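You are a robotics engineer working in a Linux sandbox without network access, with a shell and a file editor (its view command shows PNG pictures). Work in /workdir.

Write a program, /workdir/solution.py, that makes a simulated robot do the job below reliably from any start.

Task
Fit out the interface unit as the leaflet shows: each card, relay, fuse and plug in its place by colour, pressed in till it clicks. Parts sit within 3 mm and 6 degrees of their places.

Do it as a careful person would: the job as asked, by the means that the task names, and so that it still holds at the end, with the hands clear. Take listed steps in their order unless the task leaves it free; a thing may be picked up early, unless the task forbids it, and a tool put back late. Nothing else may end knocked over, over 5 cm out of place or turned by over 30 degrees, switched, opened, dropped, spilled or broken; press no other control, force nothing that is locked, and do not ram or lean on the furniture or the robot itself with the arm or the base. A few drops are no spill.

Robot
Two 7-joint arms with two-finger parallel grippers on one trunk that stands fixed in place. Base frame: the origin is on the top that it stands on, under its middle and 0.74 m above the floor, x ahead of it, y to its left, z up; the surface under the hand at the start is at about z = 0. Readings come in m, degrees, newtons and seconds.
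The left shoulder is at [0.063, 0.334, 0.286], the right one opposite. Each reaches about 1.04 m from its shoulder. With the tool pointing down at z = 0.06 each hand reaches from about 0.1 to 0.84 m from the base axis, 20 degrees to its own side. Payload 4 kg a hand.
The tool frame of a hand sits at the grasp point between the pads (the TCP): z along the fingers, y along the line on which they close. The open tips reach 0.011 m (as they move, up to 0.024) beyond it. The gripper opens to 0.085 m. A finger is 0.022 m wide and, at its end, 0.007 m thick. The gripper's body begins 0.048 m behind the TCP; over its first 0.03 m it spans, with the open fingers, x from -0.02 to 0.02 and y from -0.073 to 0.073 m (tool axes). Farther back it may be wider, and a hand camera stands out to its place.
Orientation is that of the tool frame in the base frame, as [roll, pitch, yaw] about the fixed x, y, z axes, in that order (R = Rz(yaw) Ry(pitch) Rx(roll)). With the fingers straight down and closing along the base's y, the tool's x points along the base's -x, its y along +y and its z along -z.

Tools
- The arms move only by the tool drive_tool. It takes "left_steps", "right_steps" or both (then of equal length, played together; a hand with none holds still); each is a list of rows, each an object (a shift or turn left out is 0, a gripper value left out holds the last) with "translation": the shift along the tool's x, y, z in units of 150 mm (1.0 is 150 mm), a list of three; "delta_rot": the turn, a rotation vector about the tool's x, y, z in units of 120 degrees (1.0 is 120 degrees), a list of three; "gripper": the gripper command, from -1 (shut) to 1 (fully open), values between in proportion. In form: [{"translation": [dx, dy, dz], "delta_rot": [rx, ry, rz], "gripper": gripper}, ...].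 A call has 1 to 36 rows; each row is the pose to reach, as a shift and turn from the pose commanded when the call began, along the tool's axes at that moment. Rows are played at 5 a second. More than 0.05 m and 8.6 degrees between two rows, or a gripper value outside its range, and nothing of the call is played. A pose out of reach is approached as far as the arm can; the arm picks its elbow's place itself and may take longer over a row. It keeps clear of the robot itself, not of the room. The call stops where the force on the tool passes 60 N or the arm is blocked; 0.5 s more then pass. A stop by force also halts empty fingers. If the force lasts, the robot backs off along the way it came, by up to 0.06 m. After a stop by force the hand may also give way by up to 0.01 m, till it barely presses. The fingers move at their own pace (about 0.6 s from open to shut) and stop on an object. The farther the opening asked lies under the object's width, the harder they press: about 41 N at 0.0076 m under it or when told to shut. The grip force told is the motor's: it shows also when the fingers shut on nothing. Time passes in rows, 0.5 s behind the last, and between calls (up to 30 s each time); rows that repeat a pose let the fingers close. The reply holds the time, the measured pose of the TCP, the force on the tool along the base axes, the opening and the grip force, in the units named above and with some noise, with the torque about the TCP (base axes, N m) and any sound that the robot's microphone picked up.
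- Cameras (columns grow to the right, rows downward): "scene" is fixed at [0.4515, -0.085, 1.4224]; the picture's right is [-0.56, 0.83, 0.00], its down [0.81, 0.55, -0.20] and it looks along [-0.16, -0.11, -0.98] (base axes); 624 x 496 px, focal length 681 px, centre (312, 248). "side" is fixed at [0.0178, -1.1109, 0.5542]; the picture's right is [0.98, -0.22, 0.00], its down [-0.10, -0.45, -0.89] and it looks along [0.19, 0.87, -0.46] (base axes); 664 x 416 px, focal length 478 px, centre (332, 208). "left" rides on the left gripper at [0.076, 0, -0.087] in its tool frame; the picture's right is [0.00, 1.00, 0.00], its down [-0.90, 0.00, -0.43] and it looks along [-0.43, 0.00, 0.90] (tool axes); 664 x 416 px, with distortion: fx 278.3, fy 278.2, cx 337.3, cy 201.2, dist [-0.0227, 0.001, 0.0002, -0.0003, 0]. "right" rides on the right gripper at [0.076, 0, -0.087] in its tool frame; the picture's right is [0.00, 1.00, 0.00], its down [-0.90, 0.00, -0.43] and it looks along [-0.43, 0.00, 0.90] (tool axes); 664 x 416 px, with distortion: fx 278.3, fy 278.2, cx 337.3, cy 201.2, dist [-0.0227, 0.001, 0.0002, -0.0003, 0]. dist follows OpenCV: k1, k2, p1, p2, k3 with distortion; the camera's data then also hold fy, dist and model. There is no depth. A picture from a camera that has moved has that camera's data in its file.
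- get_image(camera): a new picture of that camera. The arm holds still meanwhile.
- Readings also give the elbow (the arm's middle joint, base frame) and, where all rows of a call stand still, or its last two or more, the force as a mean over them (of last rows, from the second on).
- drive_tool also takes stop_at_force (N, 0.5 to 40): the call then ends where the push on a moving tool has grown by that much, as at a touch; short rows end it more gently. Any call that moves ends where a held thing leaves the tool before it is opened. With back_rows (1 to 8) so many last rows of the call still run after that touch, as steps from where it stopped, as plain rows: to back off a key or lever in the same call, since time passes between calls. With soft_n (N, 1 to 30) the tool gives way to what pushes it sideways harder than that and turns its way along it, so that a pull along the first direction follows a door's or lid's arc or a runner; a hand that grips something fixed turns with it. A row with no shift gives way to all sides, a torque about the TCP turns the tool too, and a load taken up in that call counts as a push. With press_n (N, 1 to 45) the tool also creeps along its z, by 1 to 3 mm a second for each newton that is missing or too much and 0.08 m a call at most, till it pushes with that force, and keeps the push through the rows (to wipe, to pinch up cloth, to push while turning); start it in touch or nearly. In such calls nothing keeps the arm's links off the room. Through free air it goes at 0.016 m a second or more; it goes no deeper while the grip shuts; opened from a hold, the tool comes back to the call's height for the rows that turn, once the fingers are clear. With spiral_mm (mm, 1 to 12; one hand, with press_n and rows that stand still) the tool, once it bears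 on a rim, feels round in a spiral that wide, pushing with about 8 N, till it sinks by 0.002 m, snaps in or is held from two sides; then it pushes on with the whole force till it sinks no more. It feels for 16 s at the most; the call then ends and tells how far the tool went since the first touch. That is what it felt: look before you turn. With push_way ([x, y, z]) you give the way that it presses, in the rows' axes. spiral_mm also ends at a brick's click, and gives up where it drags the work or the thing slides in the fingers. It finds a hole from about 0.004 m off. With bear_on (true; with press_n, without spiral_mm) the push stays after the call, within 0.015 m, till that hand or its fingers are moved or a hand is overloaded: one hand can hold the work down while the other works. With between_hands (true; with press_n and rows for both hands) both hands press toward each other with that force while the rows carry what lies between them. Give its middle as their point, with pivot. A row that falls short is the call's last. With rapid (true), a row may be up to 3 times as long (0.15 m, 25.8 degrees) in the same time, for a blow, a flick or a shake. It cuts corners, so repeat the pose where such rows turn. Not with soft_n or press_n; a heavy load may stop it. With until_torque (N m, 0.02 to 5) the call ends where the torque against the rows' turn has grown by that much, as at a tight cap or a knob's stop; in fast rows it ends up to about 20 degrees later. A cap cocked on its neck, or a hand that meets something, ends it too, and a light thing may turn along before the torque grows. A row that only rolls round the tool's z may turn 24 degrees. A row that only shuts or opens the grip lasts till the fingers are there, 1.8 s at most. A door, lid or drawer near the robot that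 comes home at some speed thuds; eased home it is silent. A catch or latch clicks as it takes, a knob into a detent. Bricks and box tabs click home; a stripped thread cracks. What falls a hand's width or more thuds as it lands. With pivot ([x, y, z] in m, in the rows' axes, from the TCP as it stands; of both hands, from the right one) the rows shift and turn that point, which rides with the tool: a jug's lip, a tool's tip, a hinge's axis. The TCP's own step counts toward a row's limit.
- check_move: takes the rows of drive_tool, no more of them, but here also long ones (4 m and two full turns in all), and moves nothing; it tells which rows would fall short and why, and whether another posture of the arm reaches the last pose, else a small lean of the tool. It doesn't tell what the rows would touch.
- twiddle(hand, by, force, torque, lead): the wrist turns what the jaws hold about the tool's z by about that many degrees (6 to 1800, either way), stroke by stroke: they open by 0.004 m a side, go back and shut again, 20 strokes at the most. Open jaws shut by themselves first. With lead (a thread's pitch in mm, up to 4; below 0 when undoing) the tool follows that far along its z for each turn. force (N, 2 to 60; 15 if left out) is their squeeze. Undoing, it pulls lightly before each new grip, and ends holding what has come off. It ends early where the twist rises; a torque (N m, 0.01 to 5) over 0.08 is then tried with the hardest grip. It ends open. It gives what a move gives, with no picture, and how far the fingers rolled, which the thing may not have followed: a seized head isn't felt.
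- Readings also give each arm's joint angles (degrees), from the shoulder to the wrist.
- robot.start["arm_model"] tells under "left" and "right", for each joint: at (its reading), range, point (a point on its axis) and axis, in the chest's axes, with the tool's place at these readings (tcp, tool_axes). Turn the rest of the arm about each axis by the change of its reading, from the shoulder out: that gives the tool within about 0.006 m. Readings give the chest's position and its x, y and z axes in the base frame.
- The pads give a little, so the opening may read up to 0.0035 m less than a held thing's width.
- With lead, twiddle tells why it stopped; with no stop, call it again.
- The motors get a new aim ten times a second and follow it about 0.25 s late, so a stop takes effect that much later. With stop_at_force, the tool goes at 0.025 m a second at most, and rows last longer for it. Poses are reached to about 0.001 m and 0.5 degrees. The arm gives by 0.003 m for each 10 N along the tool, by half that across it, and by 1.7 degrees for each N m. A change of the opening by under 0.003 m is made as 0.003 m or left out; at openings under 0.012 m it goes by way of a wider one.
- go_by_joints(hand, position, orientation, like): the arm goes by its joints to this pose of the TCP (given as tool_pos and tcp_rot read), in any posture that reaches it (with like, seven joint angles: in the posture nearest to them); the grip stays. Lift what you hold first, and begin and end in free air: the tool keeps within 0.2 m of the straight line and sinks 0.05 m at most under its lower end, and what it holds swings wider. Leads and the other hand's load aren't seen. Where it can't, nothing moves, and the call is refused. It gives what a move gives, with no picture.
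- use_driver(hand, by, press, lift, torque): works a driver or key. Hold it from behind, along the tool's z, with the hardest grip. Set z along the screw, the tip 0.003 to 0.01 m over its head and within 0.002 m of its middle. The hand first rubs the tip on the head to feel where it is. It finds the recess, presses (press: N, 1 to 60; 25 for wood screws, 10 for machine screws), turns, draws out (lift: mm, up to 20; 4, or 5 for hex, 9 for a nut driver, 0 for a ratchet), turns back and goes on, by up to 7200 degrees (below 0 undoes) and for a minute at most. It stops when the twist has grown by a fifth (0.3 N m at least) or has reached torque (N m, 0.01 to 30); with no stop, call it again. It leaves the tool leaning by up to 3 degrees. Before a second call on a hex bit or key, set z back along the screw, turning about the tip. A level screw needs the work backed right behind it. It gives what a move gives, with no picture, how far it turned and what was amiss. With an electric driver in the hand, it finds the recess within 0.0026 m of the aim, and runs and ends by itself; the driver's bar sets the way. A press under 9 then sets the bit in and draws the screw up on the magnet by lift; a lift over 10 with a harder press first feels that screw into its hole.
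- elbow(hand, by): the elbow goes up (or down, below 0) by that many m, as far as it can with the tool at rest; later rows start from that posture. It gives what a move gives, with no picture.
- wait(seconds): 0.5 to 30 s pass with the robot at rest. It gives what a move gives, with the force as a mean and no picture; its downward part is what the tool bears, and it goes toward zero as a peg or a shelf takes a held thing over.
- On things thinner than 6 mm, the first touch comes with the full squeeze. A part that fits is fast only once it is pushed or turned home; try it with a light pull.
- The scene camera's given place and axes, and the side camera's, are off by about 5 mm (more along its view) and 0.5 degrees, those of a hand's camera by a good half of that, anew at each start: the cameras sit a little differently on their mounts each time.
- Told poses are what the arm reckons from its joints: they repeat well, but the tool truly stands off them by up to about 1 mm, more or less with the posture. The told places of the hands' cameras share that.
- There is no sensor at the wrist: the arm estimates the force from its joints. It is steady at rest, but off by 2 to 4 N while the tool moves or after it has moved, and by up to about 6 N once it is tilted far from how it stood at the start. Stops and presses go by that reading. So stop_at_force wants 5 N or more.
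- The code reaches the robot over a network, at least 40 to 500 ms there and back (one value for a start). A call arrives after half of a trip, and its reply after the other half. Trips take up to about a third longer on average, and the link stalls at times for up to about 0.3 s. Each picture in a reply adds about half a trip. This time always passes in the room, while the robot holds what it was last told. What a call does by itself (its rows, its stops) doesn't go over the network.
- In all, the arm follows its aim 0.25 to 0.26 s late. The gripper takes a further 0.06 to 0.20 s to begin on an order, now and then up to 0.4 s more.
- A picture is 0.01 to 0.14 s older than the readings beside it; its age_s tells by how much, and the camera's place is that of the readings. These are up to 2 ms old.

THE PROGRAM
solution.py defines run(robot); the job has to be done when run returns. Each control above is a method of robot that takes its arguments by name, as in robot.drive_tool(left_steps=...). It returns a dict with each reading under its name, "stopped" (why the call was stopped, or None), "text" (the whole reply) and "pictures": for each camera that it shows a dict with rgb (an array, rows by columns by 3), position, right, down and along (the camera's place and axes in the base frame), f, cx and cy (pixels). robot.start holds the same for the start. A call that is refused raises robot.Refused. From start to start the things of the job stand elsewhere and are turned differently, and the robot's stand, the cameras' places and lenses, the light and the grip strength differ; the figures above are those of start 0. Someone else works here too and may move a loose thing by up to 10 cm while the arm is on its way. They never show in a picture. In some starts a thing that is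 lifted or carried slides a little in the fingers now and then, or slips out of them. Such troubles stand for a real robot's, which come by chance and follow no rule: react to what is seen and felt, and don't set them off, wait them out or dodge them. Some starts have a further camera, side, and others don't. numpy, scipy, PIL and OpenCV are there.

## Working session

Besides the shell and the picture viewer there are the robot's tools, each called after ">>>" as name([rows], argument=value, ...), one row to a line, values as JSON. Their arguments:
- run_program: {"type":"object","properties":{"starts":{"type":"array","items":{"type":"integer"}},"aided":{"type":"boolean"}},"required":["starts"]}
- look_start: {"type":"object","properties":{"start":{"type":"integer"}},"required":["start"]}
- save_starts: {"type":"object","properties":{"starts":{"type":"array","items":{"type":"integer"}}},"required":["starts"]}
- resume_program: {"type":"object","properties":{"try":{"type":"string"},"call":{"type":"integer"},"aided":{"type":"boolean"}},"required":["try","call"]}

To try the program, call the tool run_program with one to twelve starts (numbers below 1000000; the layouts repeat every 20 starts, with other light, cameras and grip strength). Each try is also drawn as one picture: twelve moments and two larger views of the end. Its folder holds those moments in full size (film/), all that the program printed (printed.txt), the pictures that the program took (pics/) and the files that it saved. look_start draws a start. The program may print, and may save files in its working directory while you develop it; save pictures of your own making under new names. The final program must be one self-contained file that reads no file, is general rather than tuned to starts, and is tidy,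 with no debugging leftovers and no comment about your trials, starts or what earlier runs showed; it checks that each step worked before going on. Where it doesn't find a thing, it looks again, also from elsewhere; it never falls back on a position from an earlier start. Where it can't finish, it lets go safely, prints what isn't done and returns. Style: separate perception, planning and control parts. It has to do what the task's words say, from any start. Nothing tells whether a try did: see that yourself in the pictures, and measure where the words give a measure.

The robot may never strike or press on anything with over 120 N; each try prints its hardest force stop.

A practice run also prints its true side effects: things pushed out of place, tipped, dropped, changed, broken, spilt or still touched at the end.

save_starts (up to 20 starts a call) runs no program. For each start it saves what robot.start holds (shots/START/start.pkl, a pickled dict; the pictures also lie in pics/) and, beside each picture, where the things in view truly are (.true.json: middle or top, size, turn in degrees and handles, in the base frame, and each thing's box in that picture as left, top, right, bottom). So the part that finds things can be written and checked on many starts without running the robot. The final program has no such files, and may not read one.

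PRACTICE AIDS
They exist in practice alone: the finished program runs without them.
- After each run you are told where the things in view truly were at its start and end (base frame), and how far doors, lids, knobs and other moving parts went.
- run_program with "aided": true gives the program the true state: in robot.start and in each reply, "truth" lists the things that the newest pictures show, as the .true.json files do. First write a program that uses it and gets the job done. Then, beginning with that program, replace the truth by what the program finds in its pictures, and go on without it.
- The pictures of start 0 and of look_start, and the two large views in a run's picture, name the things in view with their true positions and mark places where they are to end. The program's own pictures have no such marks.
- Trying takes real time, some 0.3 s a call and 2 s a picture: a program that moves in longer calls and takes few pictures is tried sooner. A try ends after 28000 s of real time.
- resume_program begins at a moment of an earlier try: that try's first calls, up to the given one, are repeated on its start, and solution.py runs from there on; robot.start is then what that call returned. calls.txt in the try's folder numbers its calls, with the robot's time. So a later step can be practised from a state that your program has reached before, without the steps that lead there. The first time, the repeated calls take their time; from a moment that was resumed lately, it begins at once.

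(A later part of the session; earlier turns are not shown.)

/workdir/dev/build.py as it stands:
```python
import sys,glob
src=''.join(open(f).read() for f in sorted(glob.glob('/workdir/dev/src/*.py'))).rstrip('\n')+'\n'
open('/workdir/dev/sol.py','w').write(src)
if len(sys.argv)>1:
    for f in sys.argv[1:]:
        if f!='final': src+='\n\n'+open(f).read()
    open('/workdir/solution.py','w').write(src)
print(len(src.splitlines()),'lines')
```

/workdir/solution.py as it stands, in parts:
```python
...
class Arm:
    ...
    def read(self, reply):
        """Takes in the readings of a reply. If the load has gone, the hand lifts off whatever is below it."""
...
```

>>> run_program(starts=[276,277,278,279,280])

```text
start 276: the program ran to its end; ended at 1634 s after 773 calls; force stops 0; side effects: none; picture: runs/055_start276/film.png
truly, at the start (base frame, m): red plug-in card middle [0.179, 0.103, 0.067], turned -72.0 degrees; white plug-in card middle [0.204, 0.026, 0.067], turned -72.0 degrees; yellow plug-in card middle [0.155, 0.179, 0.067], turned -72.0 degrees; green plug-in card middle [0.192, 0.065, 0.067], turned -72.0 degrees; blue plug-in card middle [0.167, 0.141, 0.067], turned -72.0 degrees; orange relay middle [0.41, -0.495, 0.011], turned 70.0 degrees; purple relay middle [0.41, -0.418, 0.011], turned -122.0 degrees; purple relay middle [0.332, -0.467, 0.03], turned -90.0 degrees; orange relay middle [0.493, -0.56, 0.011], turned -45.0 degrees; pink fuse middle [0.427, -0.599, 0.005], turned 15.0 degrees; teal fuse middle [0.089, -0.448, 0.005], turned 19.0 degrees; green terminal plug middle [0.268, -0.421, 0.022], turned -90.0 degrees; green terminal plug middle [0.268, -0.513, 0.022], turned -90.0 degrees; relay holder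 middle [0.3, -0.49, 0.008], turned -90.0 degrees; leaflet middle [0.587, -0.299, 0.133], turned -94.0 degrees
truly, at the end (base frame, m): red plug-in card middle [0.32, -0.039, 0.077], turned -90.0 degrees; white plug-in card middle [0.32, -0.064, 0.077], turned -90.0 degrees; yellow plug-in card middle [0.32, -0.09, 0.077], turned -90.0 degrees; green plug-in card middle [0.32, -0.115, 0.077], turned -90.0 degrees; blue plug-in card middle [0.32, -0.141, 0.077], turned -90.0 degrees; orange relay middle [0.354, -0.202, 0.047], turned -90.0 degrees; purple relay middle [0.354, -0.282, 0.047], turned -91.0 degrees; purple relay middle [0.354, -0.242, 0.047], turned -91.0 degrees; orange relay middle [0.354, -0.322, 0.047], turned -90.0 degrees; pink fuse middle [0.28, -0.202, 0.033], turned -89.0 degrees; teal fuse middle [0.28, -0.242, 0.033], turned -90.0 degrees; green terminal plug middle [0.28, -0.322, 0.033], turned -91.0 degrees; green terminal plug middle [0.28, -0.282, 0.033], turned -90.0 degrees
Setback: the white card has slipped out of the fingers.
Setback: the blue card has slipped out of the fingers.
Setback: the orange relay has slipped out of the fingers.
Setback: the orange relay has slipped out of the fingers.
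Setback: the green plug has slipped out of the fingers.
Done: every part has clicked in and shows in its place.

start 277: the program ran to its end; ended at 1737 s after 756 calls; force stops 0; side effects: none; picture: runs/055_start277/film.png
truly, at the start (base frame, m): red plug-in card middle [0.225, 0.327, 0.067], turned -114.0 degrees; white plug-in card middle [0.192, 0.254, 0.067], turned -114.0 degrees; yellow plug-in card middle [0.258, 0.4, 0.067], turned -114.0 degrees; green plug-in card middle [0.209, 0.291, 0.067], turned -114.0 degrees; blue plug-in card middle [0.241, 0.364, 0.067], turned -114.0 degrees; orange relay middle [0.329, -0.27, 0.03], turned -88.0 degrees; purple relay middle [0.326, -0.178, 0.03], turned -88.0 degrees; purple relay middle [0.327, -0.224, 0.03], turned -88.0 degrees; orange relay middle [0.404, -0.298, 0.011], turned -65.0 degrees; pink fuse middle [0.279, -0.378, 0.005], turned 10.0 degrees; teal fuse middle [0.145, -0.313, 0.005], turned 103.0 degrees; green terminal plug middle [0.132, -0.211, 0.008], turned 125.0 degrees; green terminal plug middle [0.265, -0.271, 0.022], turned -88.0 degrees; leaflet middle [0.571, -0.199, 0.133], turned -85.0 degrees; relay holder middle [0.296, -0.247, 0.008], turned -88.0 degrees; card holder middle [0.226, 0.329, 0.02], turned -114.0 degrees
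truly, at the end (base frame, m): red plug-in card middle [0.32, 0.161, 0.077], turned -90.0 degrees; white plug-in card middle [0.32, 0.135, 0.077], turned -90.0 degrees; yellow plug-in card middle [0.32, 0.11, 0.077], turned -90.0 degrees; green plug-in card middle [0.32, 0.085, 0.077], turned -90.0 degrees; blue plug-in card middle [0.32, 0.059, 0.077], turned -90.0 degrees; orange relay middle [0.354, -0.002, 0.047], turned -90.0 degrees; purple relay middle [0.354, -0.042, 0.047], turned -90.0 degrees; purple relay middle [0.354, -0.082, 0.047], turned -90.0 degrees; orange relay middle [0.354, -0.122, 0.047], turned -88.0 degrees; pink fuse middle [0.28, -0.002, 0.033], turned -90.0 degrees; teal fuse middle [0.28, -0.042, 0.033], turned -90.0 degrees; green terminal plug middle [0.28, -0.122, 0.032], turned -90.0 degrees; green terminal plug middle [0.28, -0.082, 0.032], turned -90.0 degrees
Setback: the pink fuse has slipped out of the fingers.
Setback: the pink fuse does not show in the fingers as it should.
Setback: the pink fuse has slipped out of the fingers.
Setback: the green plug has slipped out of the fingers.
Setback: the green plug has slipped out of the fingers.
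Done: every part has clicked in and shows in its place.

start 278: the program ran to its end; ended at 1842 s after 769 calls; force stops 0; side effects: none; picture: runs/055_start278/film.png
truly, at the start (base frame, m): red plug-in card middle [0.212, 0.429, 0.067], turned -93.0 degrees; white plug-in card middle [0.208, 0.349, 0.067], turned -93.0 degrees; yellow plug-in card middle [0.217, 0.509, 0.067], turned -93.0 degrees; green plug-in card middle [0.21, 0.389, 0.067], turned -93.0 degrees; blue plug-in card middle [0.215, 0.469, 0.067], turned -93.0 degrees; orange relay middle [0.391, -0.216, 0.011], turned -87.0 degrees; purple relay middle [0.422, -0.132, 0.011], turned 49.0 degrees; purple relay middle [0.332, -0.167, 0.03], turned -90.0 degrees; orange relay middle [0.357, -0.316, 0.011], turned 161.0 degrees; pink fuse middle [0.091, -0.228, 0.005], turned -175.0 degrees; teal fuse middle [0.268, -0.167, 0.022], turned -90.0 degrees; green terminal plug middle [0.21, -0.077, 0.008], turned 11.0 degrees; green terminal plug middle [0.268, -0.213, 0.022], turned -90.0 degrees; leaflet middle [0.567, -0.131, 0.133], turned -89.0 degrees; relay holder middle [0.3, -0.19, 0.008], turned -90.0 degrees; card holder middle [0.212, 0.431, 0.02], turned -93.0 degrees
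truly, at the end (base frame, m): red plug-in card middle [0.32, 0.261, 0.077], turned -90.0 degrees; white plug-in card middle [0.32, 0.235, 0.077], turned -90.0 degrees; yellow plug-in card middle [0.32, 0.21, 0.077], turned -90.0 degrees; green plug-in card middle [0.32, 0.185, 0.077], turned -90.0 degrees; blue plug-in card middle [0.32, 0.159, 0.077], turned -90.0 degrees; orange relay middle [0.354, 0.098, 0.047], turned -89.0 degrees; purple relay middle [0.354, 0.018, 0.047], turned -91.0 degrees; purple relay middle [0.354, 0.058, 0.047], turned -90.0 degrees; orange relay middle [0.354, -0.022, 0.047], turned -90.0 degrees; pink fuse middle [0.28, 0.098, 0.033], turned -89.0 degrees; teal fuse middle [0.28, 0.058, 0.033], turned -90.0 degrees; green terminal plug middle [0.28, -0.022, 0.032], turned -89.0 degrees; green terminal plug middle [0.28, 0.018, 0.032], turned -90.0 degrees
Setback: the white card has slipped out of the fingers.
Setback: the pink fuse has slipped out of the fingers.
Setback: the pink fuse has slipped out of the fingers.
Setback: the pink fuse has slipped out of the fingers.
Done: every part has clicked in and shows in its place.

start 279: the program ran to its end; ended at 5207 s after 2084 calls; force stops 0; side effects: none; picture: runs/055_start279/film.png
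truly, at the start (base frame, m): red plug-in card middle [0.206, 0.551, 0.067], turned -58.0 degrees; white plug-in card middle [0.249, 0.484, 0.067], turned -58.0 degrees; yellow plug-in card middle [0.163, 0.619, 0.067], turned -58.0 degrees; green plug-in card middle [0.228, 0.518, 0.067], turned -58.0 degrees; blue plug-in card middle [0.185, 0.585, 0.067], turned -58.0 degrees; orange relay middle [0.385, -0.11, 0.011], turned -75.0 degrees; purple relay middle [0.332, -0.021, 0.03], turned -90.0 degrees; purple relay middle [0.376, -0.047, 0.011], turned 85.0 degrees; orange relay middle [0.398, -0.182, 0.011], turned 132.0 degrees; pink fuse middle [0.151, -0.137, 0.005], turned 94.0 degrees; teal fuse middle [0.193, 0.019, 0.005], turned -113.0 degrees; green terminal plug middle [0.105, 0.012, 0.008], turned -110.0 degrees; green terminal plug middle [0.142, -0.046, 0.008], turned 29.0 degrees; leaflet middle [0.571, 0.007, 0.133], turned -81.0 degrees; relay holder middle [0.3, -0.09, 0.008], turned -90.0 degrees; card holder middle [0.205, 0.553, 0.02], turned -58.0 degrees
truly, at the end (base frame, m): red plug-in card middle [0.32, 0.361, 0.077], turned -90.0 degrees; white plug-in card middle [0.32, 0.335, 0.077], turned -90.0 degrees; yellow plug-in card middle [0.32, 0.31, 0.077], turned -90.0 degrees; green plug-in card middle [0.32, 0.285, 0.077], turned -90.0 degrees; blue plug-in card middle [0.32, 0.259, 0.077], turned -90.0 degrees; orange relay middle [0.354, 0.078, 0.047], turned -90.0 degrees; purple relay middle [0.354, 0.158, 0.047], turned -90.0 degrees; purple relay middle [0.354, 0.118, 0.047], turned -90.0 degrees; orange relay middle [0.354, 0.198, 0.047], turned 89.0 degrees; pink fuse middle [0.28, 0.198, 0.033], turned -90.0 degrees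; teal fuse middle [0.28, 0.158, 0.033], turned -90.0 degrees; green terminal plug middle [0.28, 0.118, 0.032], turned -90.0 degrees; green terminal plug middle [0.28, 0.078, 0.032], turned -90.0 degrees
Setback: the red card has slipped out of the fingers.
Setback: the white card has slipped out of the fingers.
Setback: the green card has slipped out of the fingers.
Setback: the orange relay has slipped out of the fingers.
Setback: no orange relay can be reached.
Setback: no orange relay can be reached.
Setback: no orange relay can be reached.
Setback: no orange relay can be reached.
Setback: no orange relay can be reached.
Setback: no orange relay can be reached.
Setback: no orange relay can be reached.
Setback: no orange relay can be reached.
Setback: the pink fuse does not show in the fingers as it should.
Setback: the pink fuse does not show in the fingers as it should.
Setback: the pink fuse does not click into its socket.
Setback: the pink fuse does not click into its socket.
Setback: the pink fuse has given way in the fingers.
Setback: the teal fuse is not where it was.
Done: every part has clicked in and shows in its place.

start 280: the program ran to its end; ended at 1479 s after 674 calls; force stops 0; side effects: none; picture: runs/055_start280/film.png
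truly, at the start (base frame, m): red plug-in card middle [0.176, -0.005, 0.067], turned -100.0 degrees; white plug-in card middle [0.163, -0.084, 0.067], turned -100.0 degrees; yellow plug-in card middle [0.19, 0.074, 0.067], turned -100.0 degrees; green plug-in card middle [0.169, -0.044, 0.067], turned -100.0 degrees; blue plug-in card middle [0.183, 0.034, 0.067], turned -100.0 degrees; orange relay middle [0.363, -0.489, 0.03], turned -86.0 degrees; purple relay middle [0.357, -0.397, 0.03], turned -86.0 degrees; purple relay middle [0.36, -0.443, 0.03], turned -86.0 degrees; orange relay middle [0.391, -0.653, 0.011], turned 77.0 degrees; pink fuse middle [0.146, -0.535, 0.005], turned 64.0 degrees; teal fuse middle [0.296, -0.448, 0.022], turned -86.0 degrees; green terminal plug middle [0.203, -0.379, 0.008], turned 142.0 degrees; green terminal plug middle [0.202, -0.488, 0.008], turned 117.0 degrees; relay holder middle [0.33, -0.468, 0.008], turned -86.0 degrees; leaflet middle [0.595, -0.299, 0.133], turned -87.0 degrees
truly, at the end (base frame, m): red plug-in card middle [0.32, -0.039, 0.077], turned -90.0 degrees; white plug-in card middle [0.32, -0.065, 0.077], turned -90.0 degrees; yellow plug-in card middle [0.32, -0.09, 0.077], turned -90.0 degrees; green plug-in card middle [0.32, -0.115, 0.077], turned -90.0 degrees; blue plug-in card middle [0.32, -0.141, 0.077], turned -90.0 degrees; orange relay middle [0.354, -0.202, 0.047], turned -90.0 degrees; purple relay middle [0.354, -0.282, 0.047], turned -90.0 degrees; purple relay middle [0.354, -0.242, 0.047], turned -89.0 degrees; orange relay middle [0.354, -0.322, 0.047], turned -90.0 degrees; pink fuse middle [0.28, -0.202, 0.033], turned -89.0 degrees; teal fuse middle [0.28, -0.242, 0.033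], turned -90.0 degrees; green terminal plug middle [0.28, -0.322, 0.032], turned -90.0 degrees; green terminal plug middle [0.28, -0.282, 0.032], turned -89.0 degrees
Setback: the purple relay has slipped out of the fingers.
Setback: the fingers did not close properly on the green plug.
Setback: the green plug has slipped out of the fingers.
Done: every part has clicked in and shows in its place.
```

```bash
cd /workdir; for d in runs/055*; do echo == $d; grep -E "INJECT|>>>|STRAY| stuck .*True|DBGERR" $d/log.txt | grep -v "slipped\|can be reached" | cut -c1-170; done; grep -E "pink fuse|press|>>>" runs/055_start279/log.txt | sed -n '/== socket . pink/,/== socket . teal/p' | grep -v "recog\|identify" | cut -c1-170 | head -70
```

```text
== runs/055_start276
 254.2 #100 INJECT white card h 1.3 [319.3 -68.4 145.8]
 380.7 #149 stuck white card [319.7 -65.3  16. ] ['0.55/0.67', '0.47/0.62', '0.45/0.50'] [ 0.5 -0.9  7.7 -0.3  0.2  0. ] True
 380.7 #149 == socket 1 white card STRAY right  cost 1.1 grip 1.0 w 30 tilt 0/0 cam+0.0 [319.7 -65.3] cpu 83
 538.5 #232 INJECT blue card h 4.9 [ 320.  -146.   144.7]
 666.2 #283 stuck blue card [ 319.6 -141.5   16. ] ['0.65/0.75', '0.65/0.75', '0.65/0.75'] [ 0.6  0.   6.3  0.2 -0.1 -0.1] True
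 666.2 #283 == socket 4 blue card STRAY right  cost 1.1 grip 1.0 w 30 tilt 0/0 cam+0.0 [ 319.6 -141.5] cpu 130
1002.6 #444 INJECT orange relay h 3.0 [ 353.2 -340.9   63.3]
1331.9 #602 INJECT green plug h 2.2 [ 284.8 -282.3   57. ]
1394.7 #628 stuck green plug [ 279.4 -282.6   17. ] ['0.60/0.99', '0.60/0.99', '0.60/0.99'] [  1.    2.    6.1  -1.3 -29.5 177.5] True
1394.7 #628 == socket 11 green plug STRAY right  cost 1.6 grip 1.3 w 15 tilt 16/35 cam-0.6 [ 279.4 -282.6] cpu 235
1633.8 #771 >>> Done: every part has clicked in and shows in its place.
== runs/055_start277
 655.2 #304 INJECT pink fuse h 8.0 [280.  -21.4  56.2]
 753.0 #340 stuck pink fuse [280.  -2.  16.] ['0.70/0.94', '0.69/0.94', '0.69/0.94'] [ -1.   -2.1   6.3 -21.    1.1   0.2] True
 753.0 #340 == socket 9 pink fuse STRAY left STAGED cost 7.0 grip 2.8 w 11 tilt 39/30 cam-0.5 [ 281.4 -468. ] cpu 109
 834.1 #368 >>> Setback: the pink fuse does not show in the fingers as it should.
 962.2 #412 INJECT pink fuse h 4.7 [255.1  -2.4  50.8]
1069.5 #444 == socket 9 pink fuse STRAY left STAGED cost 8.9 grip 5.5 w 30 tilt 32/3 cam-0.1 [593.4 120.9] cpu 184
1284.3 #541 INJECT green plug h 11.7 [278.2 -82.2  55.4]
1367.5 #570 stuck green plug [280.2 -82.   17. ] ['0.74/0.92', '0.74/0.92', '0.74/0.92'] [ -1.   -1.7   4.9 -17.9   1.3  -0.3] True
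1367.5 #570 == socket 11 green plug STRAY left  cost 0.7 grip 0.5 w 15 tilt 17/0 cam+0.0 [280.2 -82. ] cpu 224
1482.5 #621 INJECT green plug h 7.5 [ 280.1 -139.7   53.3]
1555.4 #646 stuck green plug [ 280.4 -122.    17. ] ['0.72/1.00', '0.71/1.00', '0.70/1.00'] [ -0.8   0.6   5.2   1.7 -29.2 177.2] True
1555.4 #646 == socket 12 green plug STRAY left  cost 0.8 grip 0.6 w 15 tilt 18/0 cam+0.0 [ 280.4 -122. ] cpu 255
1736.6 #755 >>> Done: every part has clicked in and shows in its place.
== runs/055_start278
 311.4 #117 INJECT white card h 3.9 [320.1 231.2 147.5]
 497.0 #183 stuck white card [319.7 234.9  16. ] ['0.67/0.77', '0.67/0.77', '0.55/0.80'] [ 0.2  1.6  7.   0.7 -0.2 -0. ] True
 497.0 #183 == socket 1 white card STRAY left  cost 1.3 grip 1.0 w 30 tilt 0/0 cam+0.0 [319.7 234.9] cpu 109
1024.3 #410 INJECT pink fuse h 4.4 [280.5  78.5  56.2]
1145.3 #456 == socket 9 pink fuse STRAY left STAGED cost 7.0 grip 4.0 w 11 tilt 46/45 cam-0.7 [479.4 364. ] cpu 172
1248.3 #493 INJECT pink fuse h 2.6 [261.4  97.7  52.5]
1340.7 #525 stuck pink fuse [280.1  97.4  16. ] ['0.77/0.91', '0.77/0.91', '0.76/0.91'] [ -0.5   3.2   7.5   1.2 -34.5 176.3] True
1340.7 #525 == socket 9 pink fuse STRAY left  cost 2.9 grip 2.3 w 30 tilt 26/15 cam-0.3 [280.1  97.4] cpu 201
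1367.9 #537 INJECT pink fuse h 9.0 [280.8  99.5  57.7]
1468.9 #577 stuck pink fuse [280.1  97.4  16. ] ['0.73/0.95', '0.73/0.95', '0.73/0.95'] [ -0.5   2.8   7.4   1.8 -35.5 175.9] True
1468.9 #577 == socket 9 pink fuse STRAY right  cost 2.8 grip 2.0 w 30 tilt 22/0 cam+0.0 [280.1  97.4] cpu 227
1841.6 #768 >>> Done: every part has clicked in and shows in its place.
== runs/055_start279
 207.8 #79 INJECT red card h 24.1 [319.8 362.  145.4]
 420.9 #160 stuck red card [319.  360.4  16. ] ['0.59/0.83', '0.54/0.82', '0.50/0.87'] [-0.1  0.8  5.8  0.5  0.1 -0.3] True
 420.9 #160 == socket 0 red card STRAY left  cost 0.7 grip 0.5 w 14 tilt 4/5 cam-0.1 [319.  360.4] cpu 123
 489.9 #196 INJECT white card h 9.5 [319.7 331.  145.8]
 862.9 #330 stuck white card [319. 335.  16.] ['0.55/0.74', '0.50/0.75', '0.47/0.68'] [-0.3  0.7  6.2  0.6  0.3  0. ] True
 862.9 #330 == socket 1 white card STRAY left  cost 1.4 grip 1.0 w 30 tilt 0/0 cam-0.0 [319. 335.] cpu 275
 982.8 #393 INJECT green card h 0.4 [319.8 281.6 147.3]
1195.7 #466 stuck green card [319.1 284.2  16. ] ['0.60/0.87', '0.59/0.87', '0.49/0.81'] [ 3.  -0.2  7.   0.1 -1.3 -0. ] True
1195.7 #466 == socket 3 green card STRAY left  cost 1.4 grip 1.0 w 30 tilt 1/0 cam-0.0 [319.1 284.2] cpu 361
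1323.6 #530 INJECT orange relay h 8.3 [353.4 181.6  63.7]
3069.7 #1180 >>> Setback: the pink fuse does not show in the fingers as it should.
3316.3 #1267 >>> Setback: the pink fuse does not show in the fingers as it should.
3593.1 #1368 >>> Setback: the pink fuse does not click into its socket.
3893.0 #1470 >>> Setback: the pink fuse does not click into its socket.
4180.2 #1574 >>> Setback: the pink fuse has given way in the fingers.
4471.5 #1684 >>> Setback: the teal fuse is not where it was.
4879.8 #1877 == socket 11 orange relay STRAY left STAGED cost 7.2 grip 4.9 w 28 tilt 16/55 cam-0.8 [ 120.8 -123.7] cpu 1293
5207.3 #2081 >>> Done: every part has clicked in and shows in its place.
== runs/055_start280
 571.3 #260 INJECT purple relay h 8.2 [ 353.8 -282.6   75.8]
 778.6 #335 stuck purple relay [ 353.8 -281.8   24. ] ['0.55/0.95', '0.48/0.94', '0.40/0.94'] [  4.1   4.   10.7 -50.3 -15.6 169.3] True
 778.6 #335 == socket 7 purple relay STRAY right  cost 1.6 grip 0.5 w 28 tilt 25/10 cam-0.2 [ 353.8 -281.8] cpu 159
 954.8 #435 == socket 11 green plug STRAY right STAGED cost 7.4 grip 2.7 w 27 tilt 33/35 cam-0.6 [ 551.1 -639.2] cpu 170
 970.8 #444 >>> Setback: the fingers did not close properly on the green plug.
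1176.5 #520 INJECT green plug h 1.9 [ 279.6 -342.8   51.5]
1253.2 #546 stuck green plug [ 279.7 -321.6   17. ] ['0.64/0.92', '0.63/0.92', '0.63/0.92'] [ 1.6  1.2  5.8 18.8 -1.1 -0.9] True
1253.2 #546 == socket 12 green plug STRAY right  cost 1.5 grip 1.3 w 15 tilt 16/35 cam-0.6 [ 279.7 -321.6] cpu 217
1478.7 #672 >>> Done: every part has clicked in and shows in its place.
2910.7 #1119 == socket 7 pink fuse loose right STAGED cost 11.4 grip 2.8 w 30 tilt 13/13 cam-0.2 [147.4 141.1] cpu 907
2935.4 #1122 refit pink fuse sup 0.76 agr 0.94 seen 1.00 moved [-0.   0.6 -1.2  0.6  0.  -0. ] truth None
2950.2 #1131 == socket 7 pink fuse loose right STAGED cost 11.1 grip 2.4 w 30 tilt 7/7 cam+0.1 [147.2 241.1] cpu 922
2967.7 #1134 refit pink fuse sup 0.71 agr 0.93 seen 1.00 moved [ 0.  -1.   0.5  0.4 -0.  -0. ] truth None
2981.5 #1143 == socket 7 pink fuse loose right STAGED cost 6.8 grip 4.1 w 30 tilt 32/55 cam+0.8 [ 140.  -172.7] cpu 935
3004.0 #1148 refit pink fuse sup 0.56 agr 0.87 seen 1.00 moved [ 0.1 -0.9  0.6  1.2 -0.  -0.1] truth None
3024.9 #1160 == socket 7 pink fuse loose right  cost 3.4 grip 2.2 w 11 tilt 40/40 cam-0.6 [279.3 197.5] cpu 940
3039.0 #1164 refit pink fuse sup 0.78 agr 0.73 seen 1.00 moved [ 0.6  0.6  0.   0.  -0.  -0.5] truth None
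3049.0 #1170 held pink fuse sup 0.61 agr 0.51 seen 0.69 moved [ 0.   0.7  0.  -0.   0.   0. ] truth None
3055.3 #1174   press 18.0  [ 0.5  1.5 -2.2] z 63.9 F [-3.3, -4.3, 19.0] w 10.9 None 
3063.2 #1175   press 36.0 3 [-4.3 -3.7 -9.1] z 54.8 F [0.9, 3.4, -1.7] w 10.9 None : it sank and bears again, or is held from two sides; the commanded pose is now 
3065.8 #1176   press 36.0  [-0.4  0.3 -0.9] z 53.9 F [-6.1, -8.0, 35.7] w 10.9 None 
3069.7 #1180 held pink fuse sup 0.62 agr 0.10 seen 0.54 moved [-1.8 -0.4 -2.2  0.   0.  -0. ] truth None
3069.7 #1180 >>> Setback: the pink fuse does not show in the fingers as it should.
3243.3 #1246 == socket 7 pink fuse loose right  cost 3.4 grip 2.2 w 11 tilt 40/40 cam-0.6 [279.3 197.5] cpu 997
3266.6 #1250 refit pink fuse sup 0.77 agr 0.82 seen 1.00 moved [-0.3  0.2 -0.1  0.   0.   1.6] truth None
3276.8 #1256 held pink fuse sup 0.57 agr 0.54 seen 0.69 moved [ 0.2  0.8  0.2 -0.   0.   0. ] truth None
3283.0 #1260   press 18.0  [-0.1  0.4 -3. ] z 64.3 F [-0.3, -4.6, 17.0] w 10.9 None 
3299.7 #1261   press 36.0 3 [-0.4 -0.5 -1.1] z 63.2 F [-2.8, 1.1, 4.9] w 10.9 None 
3310.1 #1262   press 36.0 3 [-3.4 -1.  -6.6] z 56.6 F [1.4, 1.8, -1.4] w 11.2 None : it sank and bears again, or is held from two sides; the commanded pose is now 
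3312.7 #1263   press 36.0  [-0.5  0.5 -0.7] z 55.9 F [-3.3, -8.3, 35.5] w 11.2 None 
3316.3 #1267 held pink fuse sup 0.40 agr 0.14 seen 0.54 moved [-2.2 -0.5 -2.5  0.   0.  -0. ] truth None
3316.3 #1267 >>> Setback: the pink fuse does not show in the fingers as it should.
3466.3 #1331 == socket 7 pink fuse loose right  cost 4.1 grip 2.3 w 11 tilt 55/55 cam-0.8 [279.3 197.5] cpu 1039
3478.4 #1334 refit pink fuse sup 0.77 agr 0.80 seen 1.00 moved [ 0.6 -1.9  0.   0.  -0.  -0.4] truth None
3489.3 #1341 held pink fuse sup 0.37 agr 0.86 seen 0.79 moved [ 0.2  0.2  0.1  0.  -0.   0. ] truth None
3495.5 #1345   press 18.0  [-0.7  0.8 -3.3] z 62.7 F [-6.0, -5.8, 17.8] w 11.2 None 
3508.9 #1346   press 36.0 3 [-9.1  5.6  0.2] z 62.9 F [-0.4, 1.0, 6.6] w 11.2 None 
3512.3 #1350 held pink fuse sup 0.64 agr 0.85 seen 0.70 moved [-0.1 -0.2 -0.   0.   0.  -0. ] truth None
3518.5 #1354   press 18.0  [-0.4  0.2 -2.7] z 62.2 F [-3.8, -2.2, 17.6] w 10.9 None 
3535.2 #1355   press 36.0 3 [-0.6 -2.9 -0.7] z 61.5 F [3.7, 8.3, 3.4] w 11.2 None 
3537.7 #1358 held pink fuse sup 0.61 agr 0.93 seen 0.70 moved [-0.1  0.2 -0.1  0.   0.   0. ] truth None
3543.7 #1362   press 18.0  [-1.3  0.7 -3.7] z 61.7 F [-3.1, -2.5, 17.5] w 10.9 None 
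3560.5 #1363   press 36.0 3 [ 0.2 -5.3  0.5] z 62.2 F [0.6, 5.1, 0.0] w 10.9 None 
3577.2 #1364   press 36.0 3 [-5.8  0.1 -0.1] z 62.1 F [5.8, 7.5, 3.8] w 10.9 None 
3587.2 #1365   press 36.0 5 [ -1.8  -8.2 -10.1] z 52.0 F [2.1, 0.8, -2.4] w 10.9 None : it sank and bears again, or is held from two sides; the commanded pose is now 
3589.8 #1366   press 45.0  [-0.3  1.  -1.6] z 50.4 F [-7.1, -9.2, 43.6] w 11.2 None 
3593.1 #1368 >>> Setback: the pink fuse does not click into its socket.
3745.5 #1428 == socket 7 pink fuse loose right  cost 4.4 grip 2.1 w 11 tilt 50/50 cam+0.8 [279.3 197.5] cpu 1094
3772.4 #1432 refit pink fuse sup 0.71 agr 0.80 seen 1.00 moved [-1.2  0.2 -0.  -0.   0.   0.1] truth None
3801.1 #1443 held pink fuse sup 0.75 agr 0.95 seen 0.42 moved [-0.3 -0.9 -0.2  0.  -0.  -0. ] truth None
3807.2 #1447   press 18.0  [-0.2  0.1 -3. ] z 62.3 F [-1.5, -4.8, 18.4] w 10.9 None 
3818.0 #1448   press 36.0 3 [-6.9  5.9  0.7] z 63.0 F [-0.5, -0.9, 5.3] w 10.9 None 
3824.9 #1449   press 36.0 3 [ -0.3   5.3 -10.9] z 52.1 F [2.3, 1.9, -2.9] w 10.9 None : it sank and bears again, or is held from two sides; the commanded pose is now 
3827.4 #1450   press 36.0  [ 0.   0.9 -1. ] z 51.1 F [-3.9, -8.6, 36.4] w 11.2 None 
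3830.7 #1453 held pink fuse sup 0.58 agr 1.00 seen 0.41 moved [-0.2 -0.1 -0.2  0.  -0.  -0. ] truth None
3836.7 #1457   press 18.0  [-0.1  1.4 -2.4] z 61.9 F [-1.5, -5.2, 17.2] w 10.9 None 
3847.3 #1458   press 36.0 3 [-0.5 -8.2  1.3] z 63.2 F [3.1, -0.6, 4.8] w 10.9 None 
3864.0 #1459   press 36.0 3 [-1.8 -0.3 -0.4] z 62.8 F [3.9, -2.3, 6.4] w 10.9 None 
3866.8 #1462 held pink fuse sup 0.69 agr 1.00 seen 0.41 moved [ 0.   0.1  0.   0.  -0.  -0. ] truth None
3872.8 #1466   press 18.0  [-0.4  0.8 -2.3] z 61.7 F [-2.2, -3.8, 18.5] w 10.9 None 
3889.5 #1467   press 36.0 3 [-0.8 -6.   0. ] z 61.7 F [-3.0, 3.7, 7.2] w 10.9 None 
3893.0 #1470 >>> Setback: the pink fuse does not click into its socket.
4051.8 #1533 == socket 7 pink fuse loose right  cost 5.2 grip 2.5 w 11 tilt 35/35 cam+0.6 [279.3 197.5] cpu 1151
4071.2 #1537 refit pink fuse sup 0.72 agr 0.98 seen 1.00 moved [-1.2 -0.2 -0.  -0.   0.  -0.1] truth None
4092.5 #1544 held pink fuse sup 0.70 agr 1.00 seen 0.67 moved [-0.2 -1.3 -0.1  0.   0.  -0.1] truth None
4099.1 #1548   press 18.0  [ 0.1  0.5 -2. ] z 63.8 F [-1.8, -5.0, 18.0] w 10.9 None 
4112.1 #1549   press 36.0 3 [-3.8 -3.4 -7.7] z 56.1 F [0.6, -1.4, -1.1] w 10.9 None : it sank and bears again, or is held from two sides; the commanded pose is now 
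4114.7 #1550   press 36.0  [-0.5  0.9 -0.8] z 55.3 F [-5.9, -12.0, 36.6] w 10.9 None 
4118.4 #1554 held pink fuse sup 0.70 agr 1.00 seen 0.68 moved [-0.   0.7 -0.  -0.   0.   0. ] truth None
4124.4 #1558   press 18.0  [ -3.7   2.1 -14.7] z 53.5 F [-11.4, -2.8, 15.1] w 10.9 None 
4126.9 #1559   press 36.0  [-0.4  0.2 -1.1] z 52.4 F [-14.9, -10.3, 36.2] w 10.9 None 
4144.3 #1560   press 36.0 3 [-1.9 -4.3 -1.2] z 51.2 F [0.4, -0.7, -0.8] w 10.9 None : it sank and bears again, or is held from two sides; the commanded pose is now 
4146.9 #1561   press 36.0  [-0.9  0.9 -3. ] z 48.2 F [-6.4, -10.4, 34.2] w 10.9 None 
4151.0 #1565 held pink fuse sup 0.34 agr 1.00 seen 0.70 moved [ 0.  -0.1  0.  -0.  -0.  -0. ] truth None
4157.2 #1569   press 18.0  [ -2.3   1.1 -14.8] z 51.4 F [-4.8, -5.7, 18.3] w 10.9 None 
4159.8 #1570   press 36.0  [-0.1  0.1 -0.1] z 51.3 F [-7.1, -11.9, 36.6] w 10.9 None 
4176.6 #1571   press 36.0 3 [-7.4 -1.9 -4.4] z 46.9 F [-2.1, -6.9, 11.2] w 10.9 None 
4180.2 #1574 >>> Setback: the pink fuse has given way in the fingers.
4350.5 #1634 == socket 7 pink fuse loose left  cost 4.0 grip 3.5 w 30 tilt 25/25 cam-0.4 [279.3 197.5] cpu 1203
```

```bash
cd /workdir && python3 dev/build.py final && wc -l solution.py && python3 -c "import ast;ast.parse(open('solution.py').read())" && grep -n -i -E "dbg|debug|inject|truth|pickle|open\(|imwrite|savez|start [0-9]|trial" solution.py | head -30; sed -n 1,80p solution.py
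```

```text
2155 lines
2155 solution.py
"""Fit out the interface unit as its leaflet shows.

The program surveys the bench with the hand cameras, calibrates them on the unit, reads the leaflet and then fits
the cards, relays, fuses and plugs in the leaflet's order. Each part is found by fitting a box model to pictures,
taken with a grip that is clear both where it lies and where it goes, and pressed in until it clicks. It is then
pressed from above, which rights it if it sits aslant and tells whether it is fully home. At the end all parts are
pressed and looked at again, in case the work on one has nudged another.

Lengths are in millimetres and angles in degrees; a pose is a 4 x 4 matrix in the base frame.
"""
import heapq
import itertools
from collections import Counter
from contextlib import suppress
from dataclasses import dataclass, field, replace
from functools import cached_property, lru_cache, partial

import cv2
import numpy as np
from scipy.optimize import least_squares, linear_sum_assignment
from scipy.spatial.transform import Rotation

# ======================================================================================================================
# Geometry
# ======================================================================================================================

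UP = np.array([0.0, 0.0, 1.0])


def pose_of(rotation=np.eye(3), position=(0, 0, 0)):
    rotation, position = np.asarray(rotation, float), np.asarray(position, float)
    pose = np.zeros(np.broadcast_shapes(rotation.shape[:-2], position.shape[:-1]) + (4, 4))
    pose[..., :3, :3], pose[..., :3, 3], pose[..., 3, 3] = rotation, position, 1
    return pose


def shift(x=0.0, y=0.0, z=0.0):
    return pose_of(position=(x, y, z))


def turn(axis, degrees):
    angles = np.asarray(degrees, float)
    matrices = Rotation.from_euler(axis, angles.reshape(-1, 1), degrees=True).as_matrix()
    return pose_of(matrices.reshape(angles.shape + (3, 3)))


def flat_pose(x, y, yaw):
    return shift(x, y) @ turn("z", yaw)


def heading(pose):
    return np.degrees(np.arctan2(pose[1, 0], pose[0, 0]))


def swivelled(pose, angles):
    """The pose turned about the vertical through its origin, once for each angle."""
    return shift(*pose[:3, 3]) @ turn("z", angles) @ pose_of(pose[:3, :3])


def twist(vector):
    """The pose of a small motion, given as a shift and a rotation vector."""
    return pose_of(Rotation.from_rotvec(vector[..., 3:], degrees=True).as_matrix(), vector[..., :3])


def twist_of(pose):
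    return np.r_[pose[:3, 3], Rotation.from_matrix(pose[:3, :3]).as_rotvec(degrees=True)]


def inverse(pose):
    back = np.swapaxes(pose[..., :3, :3], -1, -2)
    return pose_of(back, -(back @ pose[..., :3, 3:])[..., 0])


def apply(pose, points):
    return np.asarray(points, float) @ pose[:3, :3].T + pose[:3, 3]


def raised(pose, height):
    return shift(z=height) @ pose
```

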